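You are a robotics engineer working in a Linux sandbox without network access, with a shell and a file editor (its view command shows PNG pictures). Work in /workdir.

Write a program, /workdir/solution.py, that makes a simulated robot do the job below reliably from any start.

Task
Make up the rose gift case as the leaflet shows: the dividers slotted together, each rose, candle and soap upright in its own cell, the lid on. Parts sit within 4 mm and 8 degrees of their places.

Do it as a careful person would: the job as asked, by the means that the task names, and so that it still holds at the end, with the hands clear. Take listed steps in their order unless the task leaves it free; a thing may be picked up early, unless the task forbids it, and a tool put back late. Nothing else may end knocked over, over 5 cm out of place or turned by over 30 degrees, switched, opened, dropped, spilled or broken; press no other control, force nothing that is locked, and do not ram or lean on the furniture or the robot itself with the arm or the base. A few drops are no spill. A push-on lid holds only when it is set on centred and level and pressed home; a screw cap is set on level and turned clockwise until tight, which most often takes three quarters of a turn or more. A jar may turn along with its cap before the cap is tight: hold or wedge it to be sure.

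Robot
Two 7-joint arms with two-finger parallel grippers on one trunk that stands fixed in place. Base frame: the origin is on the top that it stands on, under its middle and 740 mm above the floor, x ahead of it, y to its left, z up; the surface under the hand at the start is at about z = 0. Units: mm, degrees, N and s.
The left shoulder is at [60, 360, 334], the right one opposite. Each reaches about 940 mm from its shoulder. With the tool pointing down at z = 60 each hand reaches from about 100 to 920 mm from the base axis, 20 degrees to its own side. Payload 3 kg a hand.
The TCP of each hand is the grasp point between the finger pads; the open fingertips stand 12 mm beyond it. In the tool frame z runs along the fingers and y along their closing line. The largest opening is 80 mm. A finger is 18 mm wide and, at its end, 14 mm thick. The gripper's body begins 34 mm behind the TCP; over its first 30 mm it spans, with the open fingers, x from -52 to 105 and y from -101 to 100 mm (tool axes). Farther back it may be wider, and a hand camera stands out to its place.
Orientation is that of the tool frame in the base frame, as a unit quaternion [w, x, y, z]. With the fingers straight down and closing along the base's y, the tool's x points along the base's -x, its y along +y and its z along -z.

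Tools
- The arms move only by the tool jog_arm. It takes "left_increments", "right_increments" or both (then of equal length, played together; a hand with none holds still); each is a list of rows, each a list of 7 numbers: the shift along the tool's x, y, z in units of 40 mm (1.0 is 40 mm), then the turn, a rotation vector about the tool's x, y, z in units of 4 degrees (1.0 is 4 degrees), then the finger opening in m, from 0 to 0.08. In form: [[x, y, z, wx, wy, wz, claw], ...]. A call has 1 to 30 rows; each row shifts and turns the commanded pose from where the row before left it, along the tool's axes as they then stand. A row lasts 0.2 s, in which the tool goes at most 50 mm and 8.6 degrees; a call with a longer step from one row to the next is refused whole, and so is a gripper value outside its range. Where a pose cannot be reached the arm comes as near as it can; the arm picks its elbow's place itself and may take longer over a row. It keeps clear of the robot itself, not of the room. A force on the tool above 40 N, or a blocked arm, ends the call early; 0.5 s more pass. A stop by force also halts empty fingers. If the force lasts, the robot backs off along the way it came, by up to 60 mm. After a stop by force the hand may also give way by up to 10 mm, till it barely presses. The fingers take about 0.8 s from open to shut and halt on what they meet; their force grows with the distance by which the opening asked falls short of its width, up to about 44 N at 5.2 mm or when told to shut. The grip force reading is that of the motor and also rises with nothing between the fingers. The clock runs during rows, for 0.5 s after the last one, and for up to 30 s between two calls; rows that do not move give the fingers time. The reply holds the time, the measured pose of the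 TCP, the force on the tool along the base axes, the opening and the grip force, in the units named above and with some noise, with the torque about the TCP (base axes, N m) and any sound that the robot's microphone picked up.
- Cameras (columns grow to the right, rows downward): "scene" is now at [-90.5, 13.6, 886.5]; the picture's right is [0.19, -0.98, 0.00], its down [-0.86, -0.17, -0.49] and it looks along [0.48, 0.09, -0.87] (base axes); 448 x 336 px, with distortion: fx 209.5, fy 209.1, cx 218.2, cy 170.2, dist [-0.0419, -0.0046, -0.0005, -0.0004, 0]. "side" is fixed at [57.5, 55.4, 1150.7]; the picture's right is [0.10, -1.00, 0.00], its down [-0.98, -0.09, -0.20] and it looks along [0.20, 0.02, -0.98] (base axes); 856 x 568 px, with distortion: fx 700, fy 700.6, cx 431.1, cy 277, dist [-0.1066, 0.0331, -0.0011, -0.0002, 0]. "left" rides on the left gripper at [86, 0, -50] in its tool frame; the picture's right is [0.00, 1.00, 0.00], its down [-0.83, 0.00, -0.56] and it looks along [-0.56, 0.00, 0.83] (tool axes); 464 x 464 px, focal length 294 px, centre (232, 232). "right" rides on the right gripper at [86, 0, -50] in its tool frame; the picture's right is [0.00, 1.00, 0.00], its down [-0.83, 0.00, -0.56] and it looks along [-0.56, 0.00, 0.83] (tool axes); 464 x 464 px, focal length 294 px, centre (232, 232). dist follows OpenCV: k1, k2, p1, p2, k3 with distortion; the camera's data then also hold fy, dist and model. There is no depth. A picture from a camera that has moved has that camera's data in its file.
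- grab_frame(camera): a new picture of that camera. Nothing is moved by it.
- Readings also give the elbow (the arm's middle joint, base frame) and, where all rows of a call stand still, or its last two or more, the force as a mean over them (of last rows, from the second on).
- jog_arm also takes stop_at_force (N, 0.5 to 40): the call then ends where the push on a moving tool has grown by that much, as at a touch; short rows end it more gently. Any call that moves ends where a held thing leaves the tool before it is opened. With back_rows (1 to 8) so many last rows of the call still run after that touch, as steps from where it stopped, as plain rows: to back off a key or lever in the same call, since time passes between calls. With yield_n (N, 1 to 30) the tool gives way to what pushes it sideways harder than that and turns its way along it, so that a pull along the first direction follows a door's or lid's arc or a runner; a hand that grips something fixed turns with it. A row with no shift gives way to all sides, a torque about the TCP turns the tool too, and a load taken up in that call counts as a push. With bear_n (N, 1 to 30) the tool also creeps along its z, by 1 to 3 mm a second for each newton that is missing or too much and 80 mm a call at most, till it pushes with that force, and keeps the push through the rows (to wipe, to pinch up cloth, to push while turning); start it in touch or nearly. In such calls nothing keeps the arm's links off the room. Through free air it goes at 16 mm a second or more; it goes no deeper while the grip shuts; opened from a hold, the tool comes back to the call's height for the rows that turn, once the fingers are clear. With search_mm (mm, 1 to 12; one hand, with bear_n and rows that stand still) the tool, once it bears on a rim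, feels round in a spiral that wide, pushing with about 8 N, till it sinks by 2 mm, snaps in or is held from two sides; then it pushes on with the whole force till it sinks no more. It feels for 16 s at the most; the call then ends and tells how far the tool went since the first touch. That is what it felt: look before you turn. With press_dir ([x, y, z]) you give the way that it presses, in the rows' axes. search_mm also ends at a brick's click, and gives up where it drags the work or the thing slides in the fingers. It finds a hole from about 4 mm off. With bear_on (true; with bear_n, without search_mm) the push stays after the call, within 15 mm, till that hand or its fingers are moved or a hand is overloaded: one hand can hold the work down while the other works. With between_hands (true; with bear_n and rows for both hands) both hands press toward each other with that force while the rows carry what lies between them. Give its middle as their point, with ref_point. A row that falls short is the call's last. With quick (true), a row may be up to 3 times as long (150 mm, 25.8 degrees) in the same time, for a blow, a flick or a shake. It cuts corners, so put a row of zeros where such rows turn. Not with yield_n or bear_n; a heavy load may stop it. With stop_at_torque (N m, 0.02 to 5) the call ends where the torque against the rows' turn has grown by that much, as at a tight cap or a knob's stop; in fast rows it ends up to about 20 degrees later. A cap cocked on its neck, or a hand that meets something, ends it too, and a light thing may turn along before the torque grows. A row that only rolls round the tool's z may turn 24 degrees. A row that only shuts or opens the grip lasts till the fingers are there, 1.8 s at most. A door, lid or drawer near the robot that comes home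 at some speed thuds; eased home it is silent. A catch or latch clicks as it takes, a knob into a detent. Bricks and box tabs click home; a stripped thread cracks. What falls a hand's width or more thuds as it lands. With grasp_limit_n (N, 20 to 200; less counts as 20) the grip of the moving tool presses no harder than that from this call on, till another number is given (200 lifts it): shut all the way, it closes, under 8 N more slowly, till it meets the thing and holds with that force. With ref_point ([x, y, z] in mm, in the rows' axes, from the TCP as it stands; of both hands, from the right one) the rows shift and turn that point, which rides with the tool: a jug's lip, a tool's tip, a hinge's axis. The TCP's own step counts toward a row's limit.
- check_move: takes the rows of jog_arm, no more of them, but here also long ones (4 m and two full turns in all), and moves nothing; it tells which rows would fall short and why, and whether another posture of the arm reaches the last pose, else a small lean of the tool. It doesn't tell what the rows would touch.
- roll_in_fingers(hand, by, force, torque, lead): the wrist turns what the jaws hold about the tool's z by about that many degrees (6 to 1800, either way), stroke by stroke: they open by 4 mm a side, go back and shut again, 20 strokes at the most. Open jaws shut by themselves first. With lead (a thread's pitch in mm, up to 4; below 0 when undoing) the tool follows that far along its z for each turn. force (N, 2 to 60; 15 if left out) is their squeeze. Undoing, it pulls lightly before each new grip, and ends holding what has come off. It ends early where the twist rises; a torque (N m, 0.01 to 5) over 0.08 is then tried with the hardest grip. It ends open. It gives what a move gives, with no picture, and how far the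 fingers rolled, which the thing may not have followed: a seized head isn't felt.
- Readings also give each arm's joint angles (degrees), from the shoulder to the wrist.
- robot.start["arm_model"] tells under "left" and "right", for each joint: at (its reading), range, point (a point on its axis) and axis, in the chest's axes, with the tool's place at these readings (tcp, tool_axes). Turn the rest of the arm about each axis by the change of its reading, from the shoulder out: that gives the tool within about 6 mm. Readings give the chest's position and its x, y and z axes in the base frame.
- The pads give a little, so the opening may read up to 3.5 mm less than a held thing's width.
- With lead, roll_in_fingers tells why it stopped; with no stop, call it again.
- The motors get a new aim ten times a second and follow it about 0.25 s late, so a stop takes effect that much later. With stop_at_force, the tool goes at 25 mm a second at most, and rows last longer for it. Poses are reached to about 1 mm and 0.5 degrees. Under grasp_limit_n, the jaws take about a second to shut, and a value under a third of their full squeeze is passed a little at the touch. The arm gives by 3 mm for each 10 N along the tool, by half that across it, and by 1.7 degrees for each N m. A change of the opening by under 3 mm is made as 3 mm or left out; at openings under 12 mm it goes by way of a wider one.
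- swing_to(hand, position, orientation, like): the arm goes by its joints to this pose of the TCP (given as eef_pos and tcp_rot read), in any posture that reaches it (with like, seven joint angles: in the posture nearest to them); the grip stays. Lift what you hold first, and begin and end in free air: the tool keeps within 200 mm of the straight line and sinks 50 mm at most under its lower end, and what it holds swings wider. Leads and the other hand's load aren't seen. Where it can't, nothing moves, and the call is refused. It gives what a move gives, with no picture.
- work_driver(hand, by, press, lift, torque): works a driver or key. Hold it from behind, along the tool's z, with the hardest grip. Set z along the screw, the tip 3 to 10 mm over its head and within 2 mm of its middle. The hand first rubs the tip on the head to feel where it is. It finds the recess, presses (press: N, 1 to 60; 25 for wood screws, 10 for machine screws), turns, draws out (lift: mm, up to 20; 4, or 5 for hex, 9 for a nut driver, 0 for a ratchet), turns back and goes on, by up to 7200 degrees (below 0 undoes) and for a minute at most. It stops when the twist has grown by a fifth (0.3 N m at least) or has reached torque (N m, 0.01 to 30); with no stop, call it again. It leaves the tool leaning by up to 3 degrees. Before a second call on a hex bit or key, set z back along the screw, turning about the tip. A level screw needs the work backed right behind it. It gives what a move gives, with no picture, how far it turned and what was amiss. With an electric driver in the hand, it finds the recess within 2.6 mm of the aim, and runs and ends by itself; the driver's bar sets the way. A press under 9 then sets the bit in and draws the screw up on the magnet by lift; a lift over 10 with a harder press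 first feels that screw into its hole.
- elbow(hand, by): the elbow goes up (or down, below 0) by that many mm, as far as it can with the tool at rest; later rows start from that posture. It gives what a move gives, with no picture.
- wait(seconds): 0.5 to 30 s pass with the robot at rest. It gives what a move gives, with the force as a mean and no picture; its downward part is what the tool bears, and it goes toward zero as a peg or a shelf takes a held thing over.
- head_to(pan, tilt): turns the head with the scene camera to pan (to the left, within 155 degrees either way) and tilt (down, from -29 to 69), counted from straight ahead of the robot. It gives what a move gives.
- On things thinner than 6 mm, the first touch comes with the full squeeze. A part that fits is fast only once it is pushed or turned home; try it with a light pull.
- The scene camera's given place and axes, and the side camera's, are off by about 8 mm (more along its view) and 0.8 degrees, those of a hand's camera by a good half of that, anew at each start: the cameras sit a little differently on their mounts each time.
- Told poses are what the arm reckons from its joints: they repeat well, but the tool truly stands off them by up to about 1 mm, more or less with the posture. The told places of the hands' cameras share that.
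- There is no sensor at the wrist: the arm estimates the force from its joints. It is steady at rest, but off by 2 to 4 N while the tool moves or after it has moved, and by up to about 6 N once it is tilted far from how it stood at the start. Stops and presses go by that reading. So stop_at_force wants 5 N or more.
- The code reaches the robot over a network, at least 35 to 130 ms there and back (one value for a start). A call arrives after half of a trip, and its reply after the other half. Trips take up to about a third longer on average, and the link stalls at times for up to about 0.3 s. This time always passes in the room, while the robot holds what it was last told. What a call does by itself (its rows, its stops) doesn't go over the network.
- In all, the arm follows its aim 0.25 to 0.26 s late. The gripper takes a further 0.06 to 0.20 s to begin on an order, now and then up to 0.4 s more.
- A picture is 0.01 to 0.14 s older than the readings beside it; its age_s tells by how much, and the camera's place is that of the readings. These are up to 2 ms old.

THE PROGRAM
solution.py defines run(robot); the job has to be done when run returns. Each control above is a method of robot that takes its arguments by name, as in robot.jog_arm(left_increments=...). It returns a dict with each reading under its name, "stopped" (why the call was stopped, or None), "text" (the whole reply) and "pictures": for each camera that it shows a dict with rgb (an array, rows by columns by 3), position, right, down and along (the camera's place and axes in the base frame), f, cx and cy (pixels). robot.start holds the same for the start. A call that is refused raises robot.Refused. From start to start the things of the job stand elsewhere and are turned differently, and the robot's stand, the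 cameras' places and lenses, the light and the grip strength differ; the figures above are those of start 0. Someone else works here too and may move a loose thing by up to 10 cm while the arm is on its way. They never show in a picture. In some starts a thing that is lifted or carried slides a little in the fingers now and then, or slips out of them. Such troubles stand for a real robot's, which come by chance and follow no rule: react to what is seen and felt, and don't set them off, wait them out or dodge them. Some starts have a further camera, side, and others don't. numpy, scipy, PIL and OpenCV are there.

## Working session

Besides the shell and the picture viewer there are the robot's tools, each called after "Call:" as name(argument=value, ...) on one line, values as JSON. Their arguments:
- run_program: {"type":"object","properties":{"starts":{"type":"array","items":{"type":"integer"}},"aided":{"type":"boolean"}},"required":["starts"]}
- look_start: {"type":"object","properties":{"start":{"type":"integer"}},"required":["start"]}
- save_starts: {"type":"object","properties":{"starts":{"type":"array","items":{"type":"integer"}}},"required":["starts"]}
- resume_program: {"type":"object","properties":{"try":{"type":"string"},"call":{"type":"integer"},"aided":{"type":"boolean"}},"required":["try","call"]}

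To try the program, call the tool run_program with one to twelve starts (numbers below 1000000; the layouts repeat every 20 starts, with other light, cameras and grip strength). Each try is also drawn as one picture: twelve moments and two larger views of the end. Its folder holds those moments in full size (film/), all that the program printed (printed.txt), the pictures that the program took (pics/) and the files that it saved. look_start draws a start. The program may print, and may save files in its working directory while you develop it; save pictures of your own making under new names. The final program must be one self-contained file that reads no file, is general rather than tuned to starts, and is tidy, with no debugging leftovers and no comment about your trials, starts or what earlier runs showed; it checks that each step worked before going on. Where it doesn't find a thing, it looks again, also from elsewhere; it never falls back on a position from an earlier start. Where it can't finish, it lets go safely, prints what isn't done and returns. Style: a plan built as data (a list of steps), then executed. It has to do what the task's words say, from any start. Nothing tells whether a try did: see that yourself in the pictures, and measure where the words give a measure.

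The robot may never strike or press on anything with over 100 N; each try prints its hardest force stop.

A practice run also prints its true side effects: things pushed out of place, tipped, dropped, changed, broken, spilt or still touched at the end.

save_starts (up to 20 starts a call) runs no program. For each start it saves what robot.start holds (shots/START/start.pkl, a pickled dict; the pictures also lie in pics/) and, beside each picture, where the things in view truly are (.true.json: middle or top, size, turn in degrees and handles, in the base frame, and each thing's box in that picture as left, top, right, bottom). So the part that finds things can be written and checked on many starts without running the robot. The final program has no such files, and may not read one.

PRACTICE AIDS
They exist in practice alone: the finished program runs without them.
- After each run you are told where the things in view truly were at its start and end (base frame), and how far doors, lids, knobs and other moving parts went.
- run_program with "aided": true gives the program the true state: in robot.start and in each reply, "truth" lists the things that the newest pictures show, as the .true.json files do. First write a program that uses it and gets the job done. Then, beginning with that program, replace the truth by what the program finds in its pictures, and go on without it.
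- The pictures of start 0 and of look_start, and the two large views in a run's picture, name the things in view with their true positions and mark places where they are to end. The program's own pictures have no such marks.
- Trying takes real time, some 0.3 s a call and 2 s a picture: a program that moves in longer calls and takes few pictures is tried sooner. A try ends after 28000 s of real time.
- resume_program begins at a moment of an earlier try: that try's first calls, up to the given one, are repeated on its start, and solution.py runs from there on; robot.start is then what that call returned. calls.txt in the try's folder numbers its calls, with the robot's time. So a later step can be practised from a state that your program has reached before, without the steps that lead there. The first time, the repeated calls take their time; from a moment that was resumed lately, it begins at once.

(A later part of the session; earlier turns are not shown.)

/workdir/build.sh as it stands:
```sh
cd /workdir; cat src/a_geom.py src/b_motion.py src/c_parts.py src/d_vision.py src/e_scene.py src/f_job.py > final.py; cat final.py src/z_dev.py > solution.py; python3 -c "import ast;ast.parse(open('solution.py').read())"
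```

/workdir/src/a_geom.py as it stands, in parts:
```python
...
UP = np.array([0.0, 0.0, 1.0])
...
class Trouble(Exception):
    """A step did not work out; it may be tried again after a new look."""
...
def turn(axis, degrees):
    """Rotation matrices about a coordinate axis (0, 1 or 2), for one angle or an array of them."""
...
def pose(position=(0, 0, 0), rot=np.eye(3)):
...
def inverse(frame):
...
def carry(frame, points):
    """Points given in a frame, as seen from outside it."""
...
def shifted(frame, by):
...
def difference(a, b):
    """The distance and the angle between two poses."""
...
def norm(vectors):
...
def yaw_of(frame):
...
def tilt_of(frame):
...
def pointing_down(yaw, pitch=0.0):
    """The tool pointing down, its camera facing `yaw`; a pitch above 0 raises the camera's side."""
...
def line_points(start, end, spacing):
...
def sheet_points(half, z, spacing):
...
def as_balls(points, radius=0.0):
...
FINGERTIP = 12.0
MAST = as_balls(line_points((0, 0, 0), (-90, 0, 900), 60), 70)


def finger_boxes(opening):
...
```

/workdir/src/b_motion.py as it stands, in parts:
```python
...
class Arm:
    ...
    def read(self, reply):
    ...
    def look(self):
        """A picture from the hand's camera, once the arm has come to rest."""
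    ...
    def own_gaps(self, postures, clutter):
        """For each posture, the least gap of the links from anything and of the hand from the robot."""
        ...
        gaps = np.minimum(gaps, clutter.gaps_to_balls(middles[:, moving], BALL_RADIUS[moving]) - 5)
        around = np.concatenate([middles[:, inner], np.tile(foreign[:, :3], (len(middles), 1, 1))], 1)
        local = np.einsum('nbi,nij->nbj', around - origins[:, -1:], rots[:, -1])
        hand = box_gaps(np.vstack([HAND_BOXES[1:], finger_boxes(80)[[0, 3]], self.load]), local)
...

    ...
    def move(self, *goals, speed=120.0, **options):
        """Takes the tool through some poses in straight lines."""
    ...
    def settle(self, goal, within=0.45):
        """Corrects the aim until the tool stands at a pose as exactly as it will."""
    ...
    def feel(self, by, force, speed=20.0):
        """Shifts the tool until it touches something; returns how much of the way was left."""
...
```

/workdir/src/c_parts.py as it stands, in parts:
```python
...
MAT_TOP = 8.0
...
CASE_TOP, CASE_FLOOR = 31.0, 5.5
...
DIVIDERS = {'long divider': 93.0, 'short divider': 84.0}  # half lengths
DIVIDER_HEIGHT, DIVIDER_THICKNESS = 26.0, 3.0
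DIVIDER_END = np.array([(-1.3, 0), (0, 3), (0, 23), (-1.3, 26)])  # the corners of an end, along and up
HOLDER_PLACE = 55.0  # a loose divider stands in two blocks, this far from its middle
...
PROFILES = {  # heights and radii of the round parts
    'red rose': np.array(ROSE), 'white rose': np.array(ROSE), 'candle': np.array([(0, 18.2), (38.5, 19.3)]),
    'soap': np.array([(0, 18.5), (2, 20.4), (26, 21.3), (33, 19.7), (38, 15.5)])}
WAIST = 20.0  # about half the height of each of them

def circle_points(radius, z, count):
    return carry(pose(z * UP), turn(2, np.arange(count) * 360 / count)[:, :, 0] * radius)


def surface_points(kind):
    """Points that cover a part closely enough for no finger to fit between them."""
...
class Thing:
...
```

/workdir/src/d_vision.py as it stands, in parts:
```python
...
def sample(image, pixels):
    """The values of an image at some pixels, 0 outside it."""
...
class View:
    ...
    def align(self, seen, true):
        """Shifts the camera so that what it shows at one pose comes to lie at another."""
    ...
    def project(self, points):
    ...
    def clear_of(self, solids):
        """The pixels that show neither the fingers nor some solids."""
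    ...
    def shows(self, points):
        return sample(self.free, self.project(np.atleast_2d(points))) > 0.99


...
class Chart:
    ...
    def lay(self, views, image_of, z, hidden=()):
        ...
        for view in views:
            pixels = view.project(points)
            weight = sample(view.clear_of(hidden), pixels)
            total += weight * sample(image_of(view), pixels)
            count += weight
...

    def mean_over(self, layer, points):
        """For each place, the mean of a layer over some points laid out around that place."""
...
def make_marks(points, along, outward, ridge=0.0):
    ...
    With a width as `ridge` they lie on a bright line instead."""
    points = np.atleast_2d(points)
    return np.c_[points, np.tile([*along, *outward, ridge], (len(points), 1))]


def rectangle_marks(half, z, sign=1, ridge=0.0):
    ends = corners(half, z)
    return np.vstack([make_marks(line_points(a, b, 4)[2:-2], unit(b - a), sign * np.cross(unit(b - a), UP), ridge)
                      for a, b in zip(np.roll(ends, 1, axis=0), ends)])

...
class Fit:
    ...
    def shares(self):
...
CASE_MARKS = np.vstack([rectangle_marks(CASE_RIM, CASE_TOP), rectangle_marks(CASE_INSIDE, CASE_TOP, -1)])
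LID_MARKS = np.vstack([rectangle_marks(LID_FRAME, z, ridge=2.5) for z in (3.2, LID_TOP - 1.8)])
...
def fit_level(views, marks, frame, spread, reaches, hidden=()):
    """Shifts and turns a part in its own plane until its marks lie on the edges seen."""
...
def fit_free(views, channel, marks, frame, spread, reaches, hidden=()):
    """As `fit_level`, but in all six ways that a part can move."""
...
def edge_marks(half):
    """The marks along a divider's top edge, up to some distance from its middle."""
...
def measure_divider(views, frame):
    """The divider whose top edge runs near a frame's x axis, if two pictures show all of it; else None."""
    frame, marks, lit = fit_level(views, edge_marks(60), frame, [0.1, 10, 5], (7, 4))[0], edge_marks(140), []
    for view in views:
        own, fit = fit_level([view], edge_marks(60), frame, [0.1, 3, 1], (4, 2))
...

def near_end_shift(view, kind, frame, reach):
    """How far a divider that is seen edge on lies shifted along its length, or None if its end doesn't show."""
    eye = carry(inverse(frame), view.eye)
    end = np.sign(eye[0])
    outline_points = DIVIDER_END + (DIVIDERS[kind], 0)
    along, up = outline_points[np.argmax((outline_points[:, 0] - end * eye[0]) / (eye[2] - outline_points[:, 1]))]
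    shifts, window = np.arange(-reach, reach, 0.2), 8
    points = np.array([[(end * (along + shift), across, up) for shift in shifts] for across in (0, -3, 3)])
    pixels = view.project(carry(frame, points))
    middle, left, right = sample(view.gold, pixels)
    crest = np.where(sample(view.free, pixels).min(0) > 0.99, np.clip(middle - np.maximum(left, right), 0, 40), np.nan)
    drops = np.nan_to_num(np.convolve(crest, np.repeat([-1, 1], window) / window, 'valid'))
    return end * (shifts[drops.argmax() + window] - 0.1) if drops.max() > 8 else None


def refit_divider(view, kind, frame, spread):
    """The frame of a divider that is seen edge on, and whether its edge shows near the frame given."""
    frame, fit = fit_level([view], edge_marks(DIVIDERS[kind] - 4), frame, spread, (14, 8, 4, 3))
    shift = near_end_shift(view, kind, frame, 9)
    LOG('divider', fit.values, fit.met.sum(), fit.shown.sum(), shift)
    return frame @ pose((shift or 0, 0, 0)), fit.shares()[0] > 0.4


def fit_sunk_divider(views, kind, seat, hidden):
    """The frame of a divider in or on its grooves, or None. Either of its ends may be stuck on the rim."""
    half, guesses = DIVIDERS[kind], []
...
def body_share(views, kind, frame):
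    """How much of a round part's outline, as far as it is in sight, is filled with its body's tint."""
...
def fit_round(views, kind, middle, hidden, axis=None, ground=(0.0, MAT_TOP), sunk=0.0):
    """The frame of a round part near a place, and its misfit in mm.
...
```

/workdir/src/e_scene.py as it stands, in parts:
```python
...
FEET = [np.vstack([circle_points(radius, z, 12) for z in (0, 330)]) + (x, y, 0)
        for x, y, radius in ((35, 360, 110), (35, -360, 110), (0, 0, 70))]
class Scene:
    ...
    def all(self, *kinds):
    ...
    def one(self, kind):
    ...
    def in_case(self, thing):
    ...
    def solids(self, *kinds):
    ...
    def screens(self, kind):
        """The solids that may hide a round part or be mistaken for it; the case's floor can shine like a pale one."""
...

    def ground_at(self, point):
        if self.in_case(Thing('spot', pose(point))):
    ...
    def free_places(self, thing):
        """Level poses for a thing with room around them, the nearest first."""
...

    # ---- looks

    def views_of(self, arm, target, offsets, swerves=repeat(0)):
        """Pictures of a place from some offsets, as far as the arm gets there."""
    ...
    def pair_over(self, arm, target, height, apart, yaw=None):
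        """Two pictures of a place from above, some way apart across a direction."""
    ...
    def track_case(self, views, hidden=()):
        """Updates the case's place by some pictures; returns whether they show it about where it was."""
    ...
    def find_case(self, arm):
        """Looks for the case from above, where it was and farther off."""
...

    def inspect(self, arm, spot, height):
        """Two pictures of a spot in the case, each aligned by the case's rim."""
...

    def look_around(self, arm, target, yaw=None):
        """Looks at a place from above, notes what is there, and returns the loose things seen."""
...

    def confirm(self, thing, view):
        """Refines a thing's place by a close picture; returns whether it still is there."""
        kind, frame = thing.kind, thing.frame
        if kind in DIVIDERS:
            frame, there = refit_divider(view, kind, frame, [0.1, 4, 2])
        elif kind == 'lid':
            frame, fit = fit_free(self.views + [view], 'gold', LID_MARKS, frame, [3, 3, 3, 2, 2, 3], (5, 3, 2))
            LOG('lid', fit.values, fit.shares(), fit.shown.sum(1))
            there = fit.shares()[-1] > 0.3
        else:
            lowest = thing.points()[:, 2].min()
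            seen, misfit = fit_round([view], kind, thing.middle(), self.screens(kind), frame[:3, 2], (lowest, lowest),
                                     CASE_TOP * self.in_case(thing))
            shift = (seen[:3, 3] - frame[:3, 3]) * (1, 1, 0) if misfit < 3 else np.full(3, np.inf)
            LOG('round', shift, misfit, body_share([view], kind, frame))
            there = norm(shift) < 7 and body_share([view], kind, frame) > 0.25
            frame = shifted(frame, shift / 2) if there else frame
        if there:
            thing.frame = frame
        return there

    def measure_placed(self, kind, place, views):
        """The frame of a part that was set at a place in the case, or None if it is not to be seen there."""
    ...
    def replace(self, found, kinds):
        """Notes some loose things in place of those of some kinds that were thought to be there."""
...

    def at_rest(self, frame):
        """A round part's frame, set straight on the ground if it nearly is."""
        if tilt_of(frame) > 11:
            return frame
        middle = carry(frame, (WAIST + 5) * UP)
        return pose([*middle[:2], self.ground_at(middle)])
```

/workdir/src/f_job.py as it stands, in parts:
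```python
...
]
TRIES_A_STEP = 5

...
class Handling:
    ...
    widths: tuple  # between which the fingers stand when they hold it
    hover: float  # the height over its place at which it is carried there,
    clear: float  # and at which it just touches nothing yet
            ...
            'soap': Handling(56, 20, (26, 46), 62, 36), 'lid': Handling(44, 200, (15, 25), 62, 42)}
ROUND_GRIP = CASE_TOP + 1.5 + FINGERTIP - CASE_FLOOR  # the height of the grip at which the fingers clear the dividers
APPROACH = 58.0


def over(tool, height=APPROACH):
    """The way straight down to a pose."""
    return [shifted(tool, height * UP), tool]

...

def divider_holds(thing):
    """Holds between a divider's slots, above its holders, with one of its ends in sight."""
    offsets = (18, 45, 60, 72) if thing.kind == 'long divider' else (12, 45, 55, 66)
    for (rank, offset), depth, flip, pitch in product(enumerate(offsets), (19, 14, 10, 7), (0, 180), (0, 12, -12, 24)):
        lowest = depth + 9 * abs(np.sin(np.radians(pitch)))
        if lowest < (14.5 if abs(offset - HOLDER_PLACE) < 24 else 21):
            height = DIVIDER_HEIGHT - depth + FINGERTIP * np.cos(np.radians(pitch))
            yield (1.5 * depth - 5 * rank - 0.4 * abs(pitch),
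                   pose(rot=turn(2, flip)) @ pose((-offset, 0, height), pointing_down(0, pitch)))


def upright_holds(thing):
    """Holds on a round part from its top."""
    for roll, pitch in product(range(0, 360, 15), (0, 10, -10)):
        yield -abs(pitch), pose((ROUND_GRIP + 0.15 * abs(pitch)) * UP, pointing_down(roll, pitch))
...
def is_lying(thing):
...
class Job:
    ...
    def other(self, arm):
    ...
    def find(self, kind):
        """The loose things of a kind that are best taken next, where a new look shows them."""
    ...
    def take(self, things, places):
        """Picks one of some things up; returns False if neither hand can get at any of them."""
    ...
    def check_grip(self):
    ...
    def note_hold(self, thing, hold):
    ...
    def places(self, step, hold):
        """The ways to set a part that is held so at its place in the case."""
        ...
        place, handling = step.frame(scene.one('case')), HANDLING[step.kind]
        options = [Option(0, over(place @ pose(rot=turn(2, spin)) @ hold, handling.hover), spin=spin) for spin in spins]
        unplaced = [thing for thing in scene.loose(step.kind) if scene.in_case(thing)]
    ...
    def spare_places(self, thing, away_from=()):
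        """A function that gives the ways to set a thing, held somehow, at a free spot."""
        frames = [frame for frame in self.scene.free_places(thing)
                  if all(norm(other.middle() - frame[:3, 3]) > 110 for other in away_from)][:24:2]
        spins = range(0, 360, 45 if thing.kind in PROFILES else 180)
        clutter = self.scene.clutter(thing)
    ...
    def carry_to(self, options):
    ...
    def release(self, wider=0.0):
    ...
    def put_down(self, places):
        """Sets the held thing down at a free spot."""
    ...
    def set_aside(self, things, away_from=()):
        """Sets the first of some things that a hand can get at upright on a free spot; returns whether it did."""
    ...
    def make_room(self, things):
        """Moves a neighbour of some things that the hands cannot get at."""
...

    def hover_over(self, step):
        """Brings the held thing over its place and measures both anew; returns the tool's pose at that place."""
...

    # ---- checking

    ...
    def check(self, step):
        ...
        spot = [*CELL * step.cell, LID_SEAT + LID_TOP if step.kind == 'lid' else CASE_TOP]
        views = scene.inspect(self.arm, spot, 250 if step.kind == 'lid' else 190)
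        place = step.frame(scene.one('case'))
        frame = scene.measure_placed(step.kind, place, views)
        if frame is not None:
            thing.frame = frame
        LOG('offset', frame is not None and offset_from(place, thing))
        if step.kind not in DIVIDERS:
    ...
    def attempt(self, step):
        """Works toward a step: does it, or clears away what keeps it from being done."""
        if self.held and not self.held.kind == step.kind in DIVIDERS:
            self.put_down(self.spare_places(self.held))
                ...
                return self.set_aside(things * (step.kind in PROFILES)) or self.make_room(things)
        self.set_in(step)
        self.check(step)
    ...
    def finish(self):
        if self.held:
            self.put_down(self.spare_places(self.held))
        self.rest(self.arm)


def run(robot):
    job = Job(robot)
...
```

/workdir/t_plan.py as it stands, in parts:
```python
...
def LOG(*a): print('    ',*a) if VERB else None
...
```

```bash
cd /workdir && python3 - <<'E'
def edit(path, pairs):
    s=open(path).read()
    for a,b in pairs:
        assert s.count(a)==1,(path,a,s.count(a))
        s=s.replace(a,b)
    open(path,'w').write(s)
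open('ed.py','w').write('''def edit(path, pairs):
    s=open(path).read()
    for a,b in pairs:
        if isinstance(a,tuple):
            assert s.count(a[0])==1,(path,a[0],s.count(a[0]))
            i=s.index(a[0]);j=s.index(a[1],i) if a[1] else len(s);s=s[:i]+b+s[j:]
        else:
            assert s.count(a)==1,(path,a,s.count(a))
            s=s.replace(a,b)
    open(path,'w').write(s)
''')
exec(open('ed.py').read())
edit('src/a_geom.py',[("MAST = as_balls(line_points((0, 0, 0), (-90, 0, 900), 60), 70)\n",
"""MAST = as_balls(line_points((0, 0, 0), (-90, 0, 900), 60), 70)
COLUMNS = np.vstack([as_balls(line_points((60, y, 70), (60, y, 330), 45), 98) for y in (-360, 360)])  # barred to hands
""")])
edit('src/b_motion.py',[("""        around = np.concatenate([middles[:, inner], np.tile(foreign[:, :3], (len(middles), 1, 1))], 1)
""","""        foreign = np.vstack([foreign, COLUMNS])
        around = np.concatenate([middles[:, inner], np.tile(foreign[:, :3], (len(middles), 1, 1))], 1)
""")])
edit('src/d_vision.py',[
("""        return sample(self.free, self.project(np.atleast_2d(points))) > 0.99
""","""        points = np.atleast_2d(points)
        return (sample(self.free, self.project(points)) > 0.99) & self.overlooks(points)

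    def overlooks(self, points):
        \"\"\"Whether some points are near enough, or seen steeply enough, to tell what stands there.\"\"\"
        sights = self.eye - points
        return norm(sights[..., :2]) < np.maximum(1.15 * sights[..., 2], 250)
"""),
("weight = sample(view.clear_of(hidden), pixels)\n","weight = sample(view.clear_of(hidden), pixels) * view.overlooks(points)\n"),
("""    frame, marks, lit = fit_level(views, edge_marks(60), frame, [0.1, 10, 5], (7, 4))[0], edge_marks(140), []
""","""    frame = fit_free(views, 'blue', edge_marks(60), frame, [0.1, 10, 2, 0.01, 0.01, 5], (7, 4, 3))[0]
    frame, marks, lit = pose([*frame[:2, 3], ground_near(frame[2, 3])], turn(2, yaw_of(frame))), edge_marks(140), []
"""),
(("def near_end_shift","def fit_sunk_divider"),'''def near_end_shift(view, kind, frame, reach):
    """How far a divider that is seen edge on lies shifted along its length, or None if its end doesn't show."""
    eye = carry(inverse(frame), view.eye)
    end = np.sign(eye[0])
    outline_points = DIVIDER_END + (DIVIDERS[kind], 0)
    along, up = outline_points[np.argmax((outline_points[:, 0] - end * eye[0]) / (eye[2] - outline_points[:, 1]))]
    shifts, window = np.arange(-reach, reach, 0.2), 7
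    points = np.array([[(end * (along + shift), across, up) for shift in shifts] for across in (0, -3, 3)])
    pixels = view.project(carry(frame, points))
    middle, left, right = np.where(sample(view.free, pixels) > 0.99, sample(view.gold, pixels), np.nan)
    drops = [np.convolve(line, np.repeat([-1, 1], window) / window, 'valid')
             for line in (middle, (middle - np.maximum(left, right)).clip(0))]
    drops = np.nan_to_num(np.minimum(*drops))
    return end * (shifts[drops.argmax() + window] - 0.1) if drops.max() > 8 else None


def refit_divider(view, kind, frame, spread):
    """The frame of a divider that is seen edge on, the share of its edge that was found, and its shift lengthwise."""
    frame, fit = fit_level([view], edge_marks(DIVIDERS[kind] - 4), frame, spread, (14, 8, 4, 3))
    shift = near_end_shift(view, kind, frame, 18)
    LOG('divider', fit.values, fit.met.sum(), fit.shown.sum(), shift)
    return frame @ pose((shift or 0, 0, 0)), fit.shares()[0], shift


'''),
])
edit('src/c_parts.py',[('''def circle_points(''','''def ground_near(z):
    """The height of a mat or of the table, whichever a foot that is seen at some height stands on."""
    return MAT_TOP if z > 4.5 else 0.0


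def circle_points(''')])
edit('src/e_scene.py',[
(("    def ground_at(","    # ---- looks"),'''    def free_places(self, thing, away_from=()):
        """Level poses for a thing with room around them, the nearest first."""
        chart = self.chart

        def gaps_to(things):
            points = np.vstack([other.points() for other in things] + FEET)
            return cKDTree(points[points[:, 2] < 120, :2]).query(chart.places, distance_upper_bound=150)[0]

        free = (gaps_to([other for other in self.things if other is not thing]) > 28) & (gaps_to(away_from) > 90)
        free &= np.abs(chart.places[..., 1]) < self.room[1, 1] - 60
        usable = (chart.places[..., 0] > 270) & (chart.places[..., 0] < self.room[1, 0] - 160)
        usable &= (np.indices(usable.shape) % 5 == 0).all(0)
        frames = []
        for yaw in [0] if thing.kind in PROFILES else yaw_of(thing.frame) + np.array([0, 45, 90, 135]):
            foot = sheet_points(surface_points(thing.kind).max(0)[:2] + 8, 0, 4) @ turn(2, yaw).T
            on_mat, bare = (chart.mean_over(layer, foot) > 0.97
                            for layer in (self.mat, np.float32(self.wood > 0.5) * (1 - self.mat)))
            fit = usable & (chart.mean_over(np.float32(free), foot) > 0.9999) & (on_mat | bare | (thing.kind == 'lid'))
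            frames += [pose((*spot, z), turn(2, yaw)) for spot, z in zip(chart.places[fit], MAT_TOP * on_mat[fit])]
        return sorted(frames, key=lambda frame: np.dot(difference(frame, thing.frame), (1, 0.3)))

'''),
(("    def inspect(","    def look_around"),'''    def inspect(self, arm, spot, height, apart):
        """Pictures of a spot in the case, each aligned by the rim: two some way apart, or one from straight above."""
        for _ in range(2):
            case = self.one('case').frame
            views = [] if apart else self.views_of(arm, carry(case, spot), [height * UP])
            views = views or self.pair_over(arm, carry(case, spot), height, apart or 40, yaw_of(case) + 45)
            if self.track_case(views):
                case = self.one('case').frame
                for view in views:
                    view.align(fit_free([view], 'blue', CASE_MARKS, case, [2, 2, 1, 0.3, 0.3, 0.5], (3, 2),
                                        self.solids(*PROFILES))[0], case)
                return views
            self.find_case(arm)
        raise Trouble('the case does not stay in sight')

'''),
(("    def confirm(","    def measure_placed"),'''    def confirm(self, thing, view):
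        """Refines a thing's place by a close picture; returns whether it still is there."""
        kind, frame, views = thing.kind, thing.frame, self.views + [view]
        if kind in DIVIDERS:
            frame, share, _ = refit_divider(view, kind, frame, [0.1, 4, 2])
            there = share > 0.4
        elif kind == 'lid':
            frame, fit = fit_free(views, 'gold', LID_MARKS, frame, [3, 3, 3, 2, 2, 3], (5, 3, 2))
            LOG('lid', fit.values, fit.shares(), fit.shown.sum(1))
            there = fit.shares()[-1] > 0.3
        elif self.in_case(thing):
            return self.track_case([view])
        else:
            frame, misfit = fit_round(views, kind, thing.middle(), self.screens(kind), frame[:3, 2])
            LOG('round', frame is not None and (frame[:3, 3] - thing.frame[:3, 3], misfit, body_share([view], kind, frame)))
            there = misfit < 2.5 and body_share([view], kind, frame) > 0.4
            frame = there and self.at_rest(frame)
        if there:
            thing.frame = frame
        return there

'''),
(("    def at_rest(",None),'''    def at_rest(self, frame):
        """A round part's frame, set straight on the ground if it nearly is."""
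        if tilt_of(frame) > 11:
            return frame
        x, y, z = carry(frame, (WAIST + 5) * UP)
        return pose([x, y, CASE_FLOOR if self.in_case(Thing('spot', frame)) else ground_near(z - WAIST - 5)])
'''),
])
edit('src/f_job.py',[
("TRIES_A_STEP = 5","TRIES_A_STEP = 7"),
(("    hover: float","ROUND_GRIP ="),'''

HANDLING = {**dict.fromkeys(DIVIDERS, Handling(12, 200, (0.8, 4.5))),
            **dict.fromkeys(PROFILES, Handling(53, 20, (26, 46))),
            'soap': Handling(56, 20, (26, 46)), 'lid': Handling(44, 200, (15, 25))}
'''),
("APPROACH = 58.0\n","""APPROACH = 60.0  # how far over its place a part is carried, or the hand looks before it picks
CLEAR = 42.0  # how far over its place a part still touches nothing
"""),
("""def over(tool, height=APPROACH):
    \"\"\"The way straight down to a pose.\"\"\"
    return [shifted(tool, height * UP), tool]""","""def over(tool):
    \"\"\"The way straight down to a pose.\"\"\"
    return [shifted(tool, APPROACH * UP), tool]"""),
(("def divider_holds","def upright_holds"),'''def divider_holds(thing):
    """Holds between a divider's slots and above its holders: best deep, near its middle, with an end in sight."""
    offsets = (18, 45, 60, 72) if thing.kind == 'long divider' else (12, 45, 55, 66)
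    stands = [(5 * rank, offset, pitch) for (rank, offset), pitch in product(enumerate(offsets), (0, 12, -12, 24))]
    stands += [(25, -offset, pitch) for offset, pitch in product((offsets[0], offsets[-1] + 8), (24, 45))]
    for (cost, offset, pitch), depth, flip in product(stands, (19, 14, 10), (0, 180)):
        lowest = depth + 9 * abs(np.sin(np.radians(pitch)))
        if lowest < (16 if abs(abs(offset) - HOLDER_PLACE) < 24 else 21):
            height = DIVIDER_HEIGHT - depth + FINGERTIP * np.cos(np.radians(pitch))
            yield (1.5 * depth - cost - 0.4 * abs(pitch),
                   pose(rot=turn(2, flip)) @ pose((-offset, 0, height), pointing_down(0, pitch)))


'''),
("over(place @ pose(rot=turn(2, spin)) @ hold, handling.hover)","over(place @ pose(rot=turn(2, spin)) @ hold)"),
("""        frames = [frame for frame in self.scene.free_places(thing)
                  if all(norm(other.middle() - frame[:3, 3]) > 110 for other in away_from)][:24:2]
""","""        frames = self.scene.free_places(thing, away_from)[:36:3]
"""),
(("    def hover_over(","    # ---- checking"),'''    def measure_hold(self):
        """Takes a picture of the held thing and notes how it sits in the fingers; returns the picture."""
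        arm, kind = self.arm, self.held.kind
        view = arm.look()
        frame = view.tool @ inverse(self.hold)
        if kind in DIVIDERS:
            frame, _, shift = refit_divider(view, kind, frame, [0.1, 1.5, 0.3])
            if shift is None:
                arm.move(shifted(arm.aim, 28 * UP))
                view = arm.look()
                frame, _, shift = refit_divider(view, kind, view.tool @ inverse(self.hold), [0.1, 1.5, 0.3])
            if shift is None or abs(shift) > 2.2 and abs(self.hold[0, 3]) > 30:
                raise Trouble(f'the {kind} does not sit well in the fingers')
        elif kind == 'lid':
            frame, fit = fit_free([view], 'gold', LID_MARKS, frame, [2, 2, 4, 4, 4, 4], (16, 10, 6, 3, 2))
            LOG('in hand', fit.values, fit.shares(), fit.met.sum())
        self.note_hold(self.held, inverse(frame) @ view.tool)
        return view

    def hover_over(self, step):
        """Brings the held thing over its place and measures both anew; returns the tool's pose at that place."""
        scene, arm = self.scene, self.arm
        for _ in range(3):
            spin = self.carry_to(self.places(step, self.hold)).spin
            view = self.measure_hold()
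            in_hand = Thing(step.kind, view.tool @ inverse(self.hold))
            if scene.track_case([view], [] if step.kind == 'lid' else in_hand.solids()):
                return step.frame(scene.one('case')) @ pose(rot=turn(2, spin)) @ self.hold
            arm.move(shifted(arm.aim, 60 * UP))
            scene.find_case(arm)
        raise Trouble('the case does not stay in sight')

    def set_in(self, step):
        """Lowers the held thing onto its place and lets go of it."""
        arm, tool = self.arm, self.hover_over(step)
        arm.move(shifted(tool, CLEAR * UP), speed=60)
        arm.settle(shifted(tool, CLEAR * UP))
        arm.feel(-(CLEAR + 4 * (step.kind == 'lid')) * UP, 8, speed=15)
        LOG('lowered', arm.force, arm.tool[:3, 3] - tool[:3, 3])
        self.check_grip()
        if arm.tool[2, 3] - tool[2, 3] > 16:
            raise Trouble(f'the {step.kind} does not go in')
        self.release().step = step

'''),
("""        views = scene.inspect(self.arm, spot, 250 if step.kind == 'lid' else 190)
""","""        views = scene.inspect(self.arm, spot, *((145, 0) if step.kind in PROFILES else (220, 140)))
"""),
("""        if frame is not None:
            thing.frame = frame
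""","""        if frame is not None and step.kind not in PROFILES:
            thing.frame = frame
"""),
(("        if self.held and not self.held.kind","        self.set_in(step)"),'''        if self.held:
            self.put_down(self.spare_places(self.held))
        things = self.find(step.kind)
        if is_lying(things[0]) or not self.take(things, lambda hold: self.places(step, hold)):
            return self.set_aside(things) or self.make_room(things)
'''),
])
E
sh build.sh; python3 t_plan.py '[4,0,11]' & python3 t_plan.py '[16,18,19]'; wait
```

```text
4 FAIL long divider at (0, 0.5) FAIL long divider at (0, -0.5) l4[12,19,0] FAIL short divider at (-0.5, 0) l45 l45 l45 r45 l45 l45 l45 r45 l45 r45 30s
16 r23[72,28,0] FAIL long divider at (0, -0.5) l40[12,19,0] l44[55,24,0] l45 l45 l45 r45 l45 l45 l45 l45 r45 r45 30s
0 r3[45,24,12] l25F[72,28,0] l45[12,19,0] l45[12,19,0] l45 l45 r45 r45 l45 r45 r45 r43 l45 l45 31s
18 l24F[18,28,0] l19F[45,28,0] l45[12,19,12] l45[12,19,12] l45 l45 l45 r45 l45 l45 r42 l45 l45 l25 30s
11 r1[-80,27,24] FAIL long divider at (0, -0.5) l34[45,24,12] l20[55,24,12] l45 l45 r45 FAIL soap at (0, -1) l45 l45 l45 l45 r45 l25 26s
19 l20F[45,28,0] l-3F[72,24,0] l45[12,19,0] l45[45,24,0] l45 l45 r45 r45 l45 r45 r45 r39 l45 l39 30s
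```

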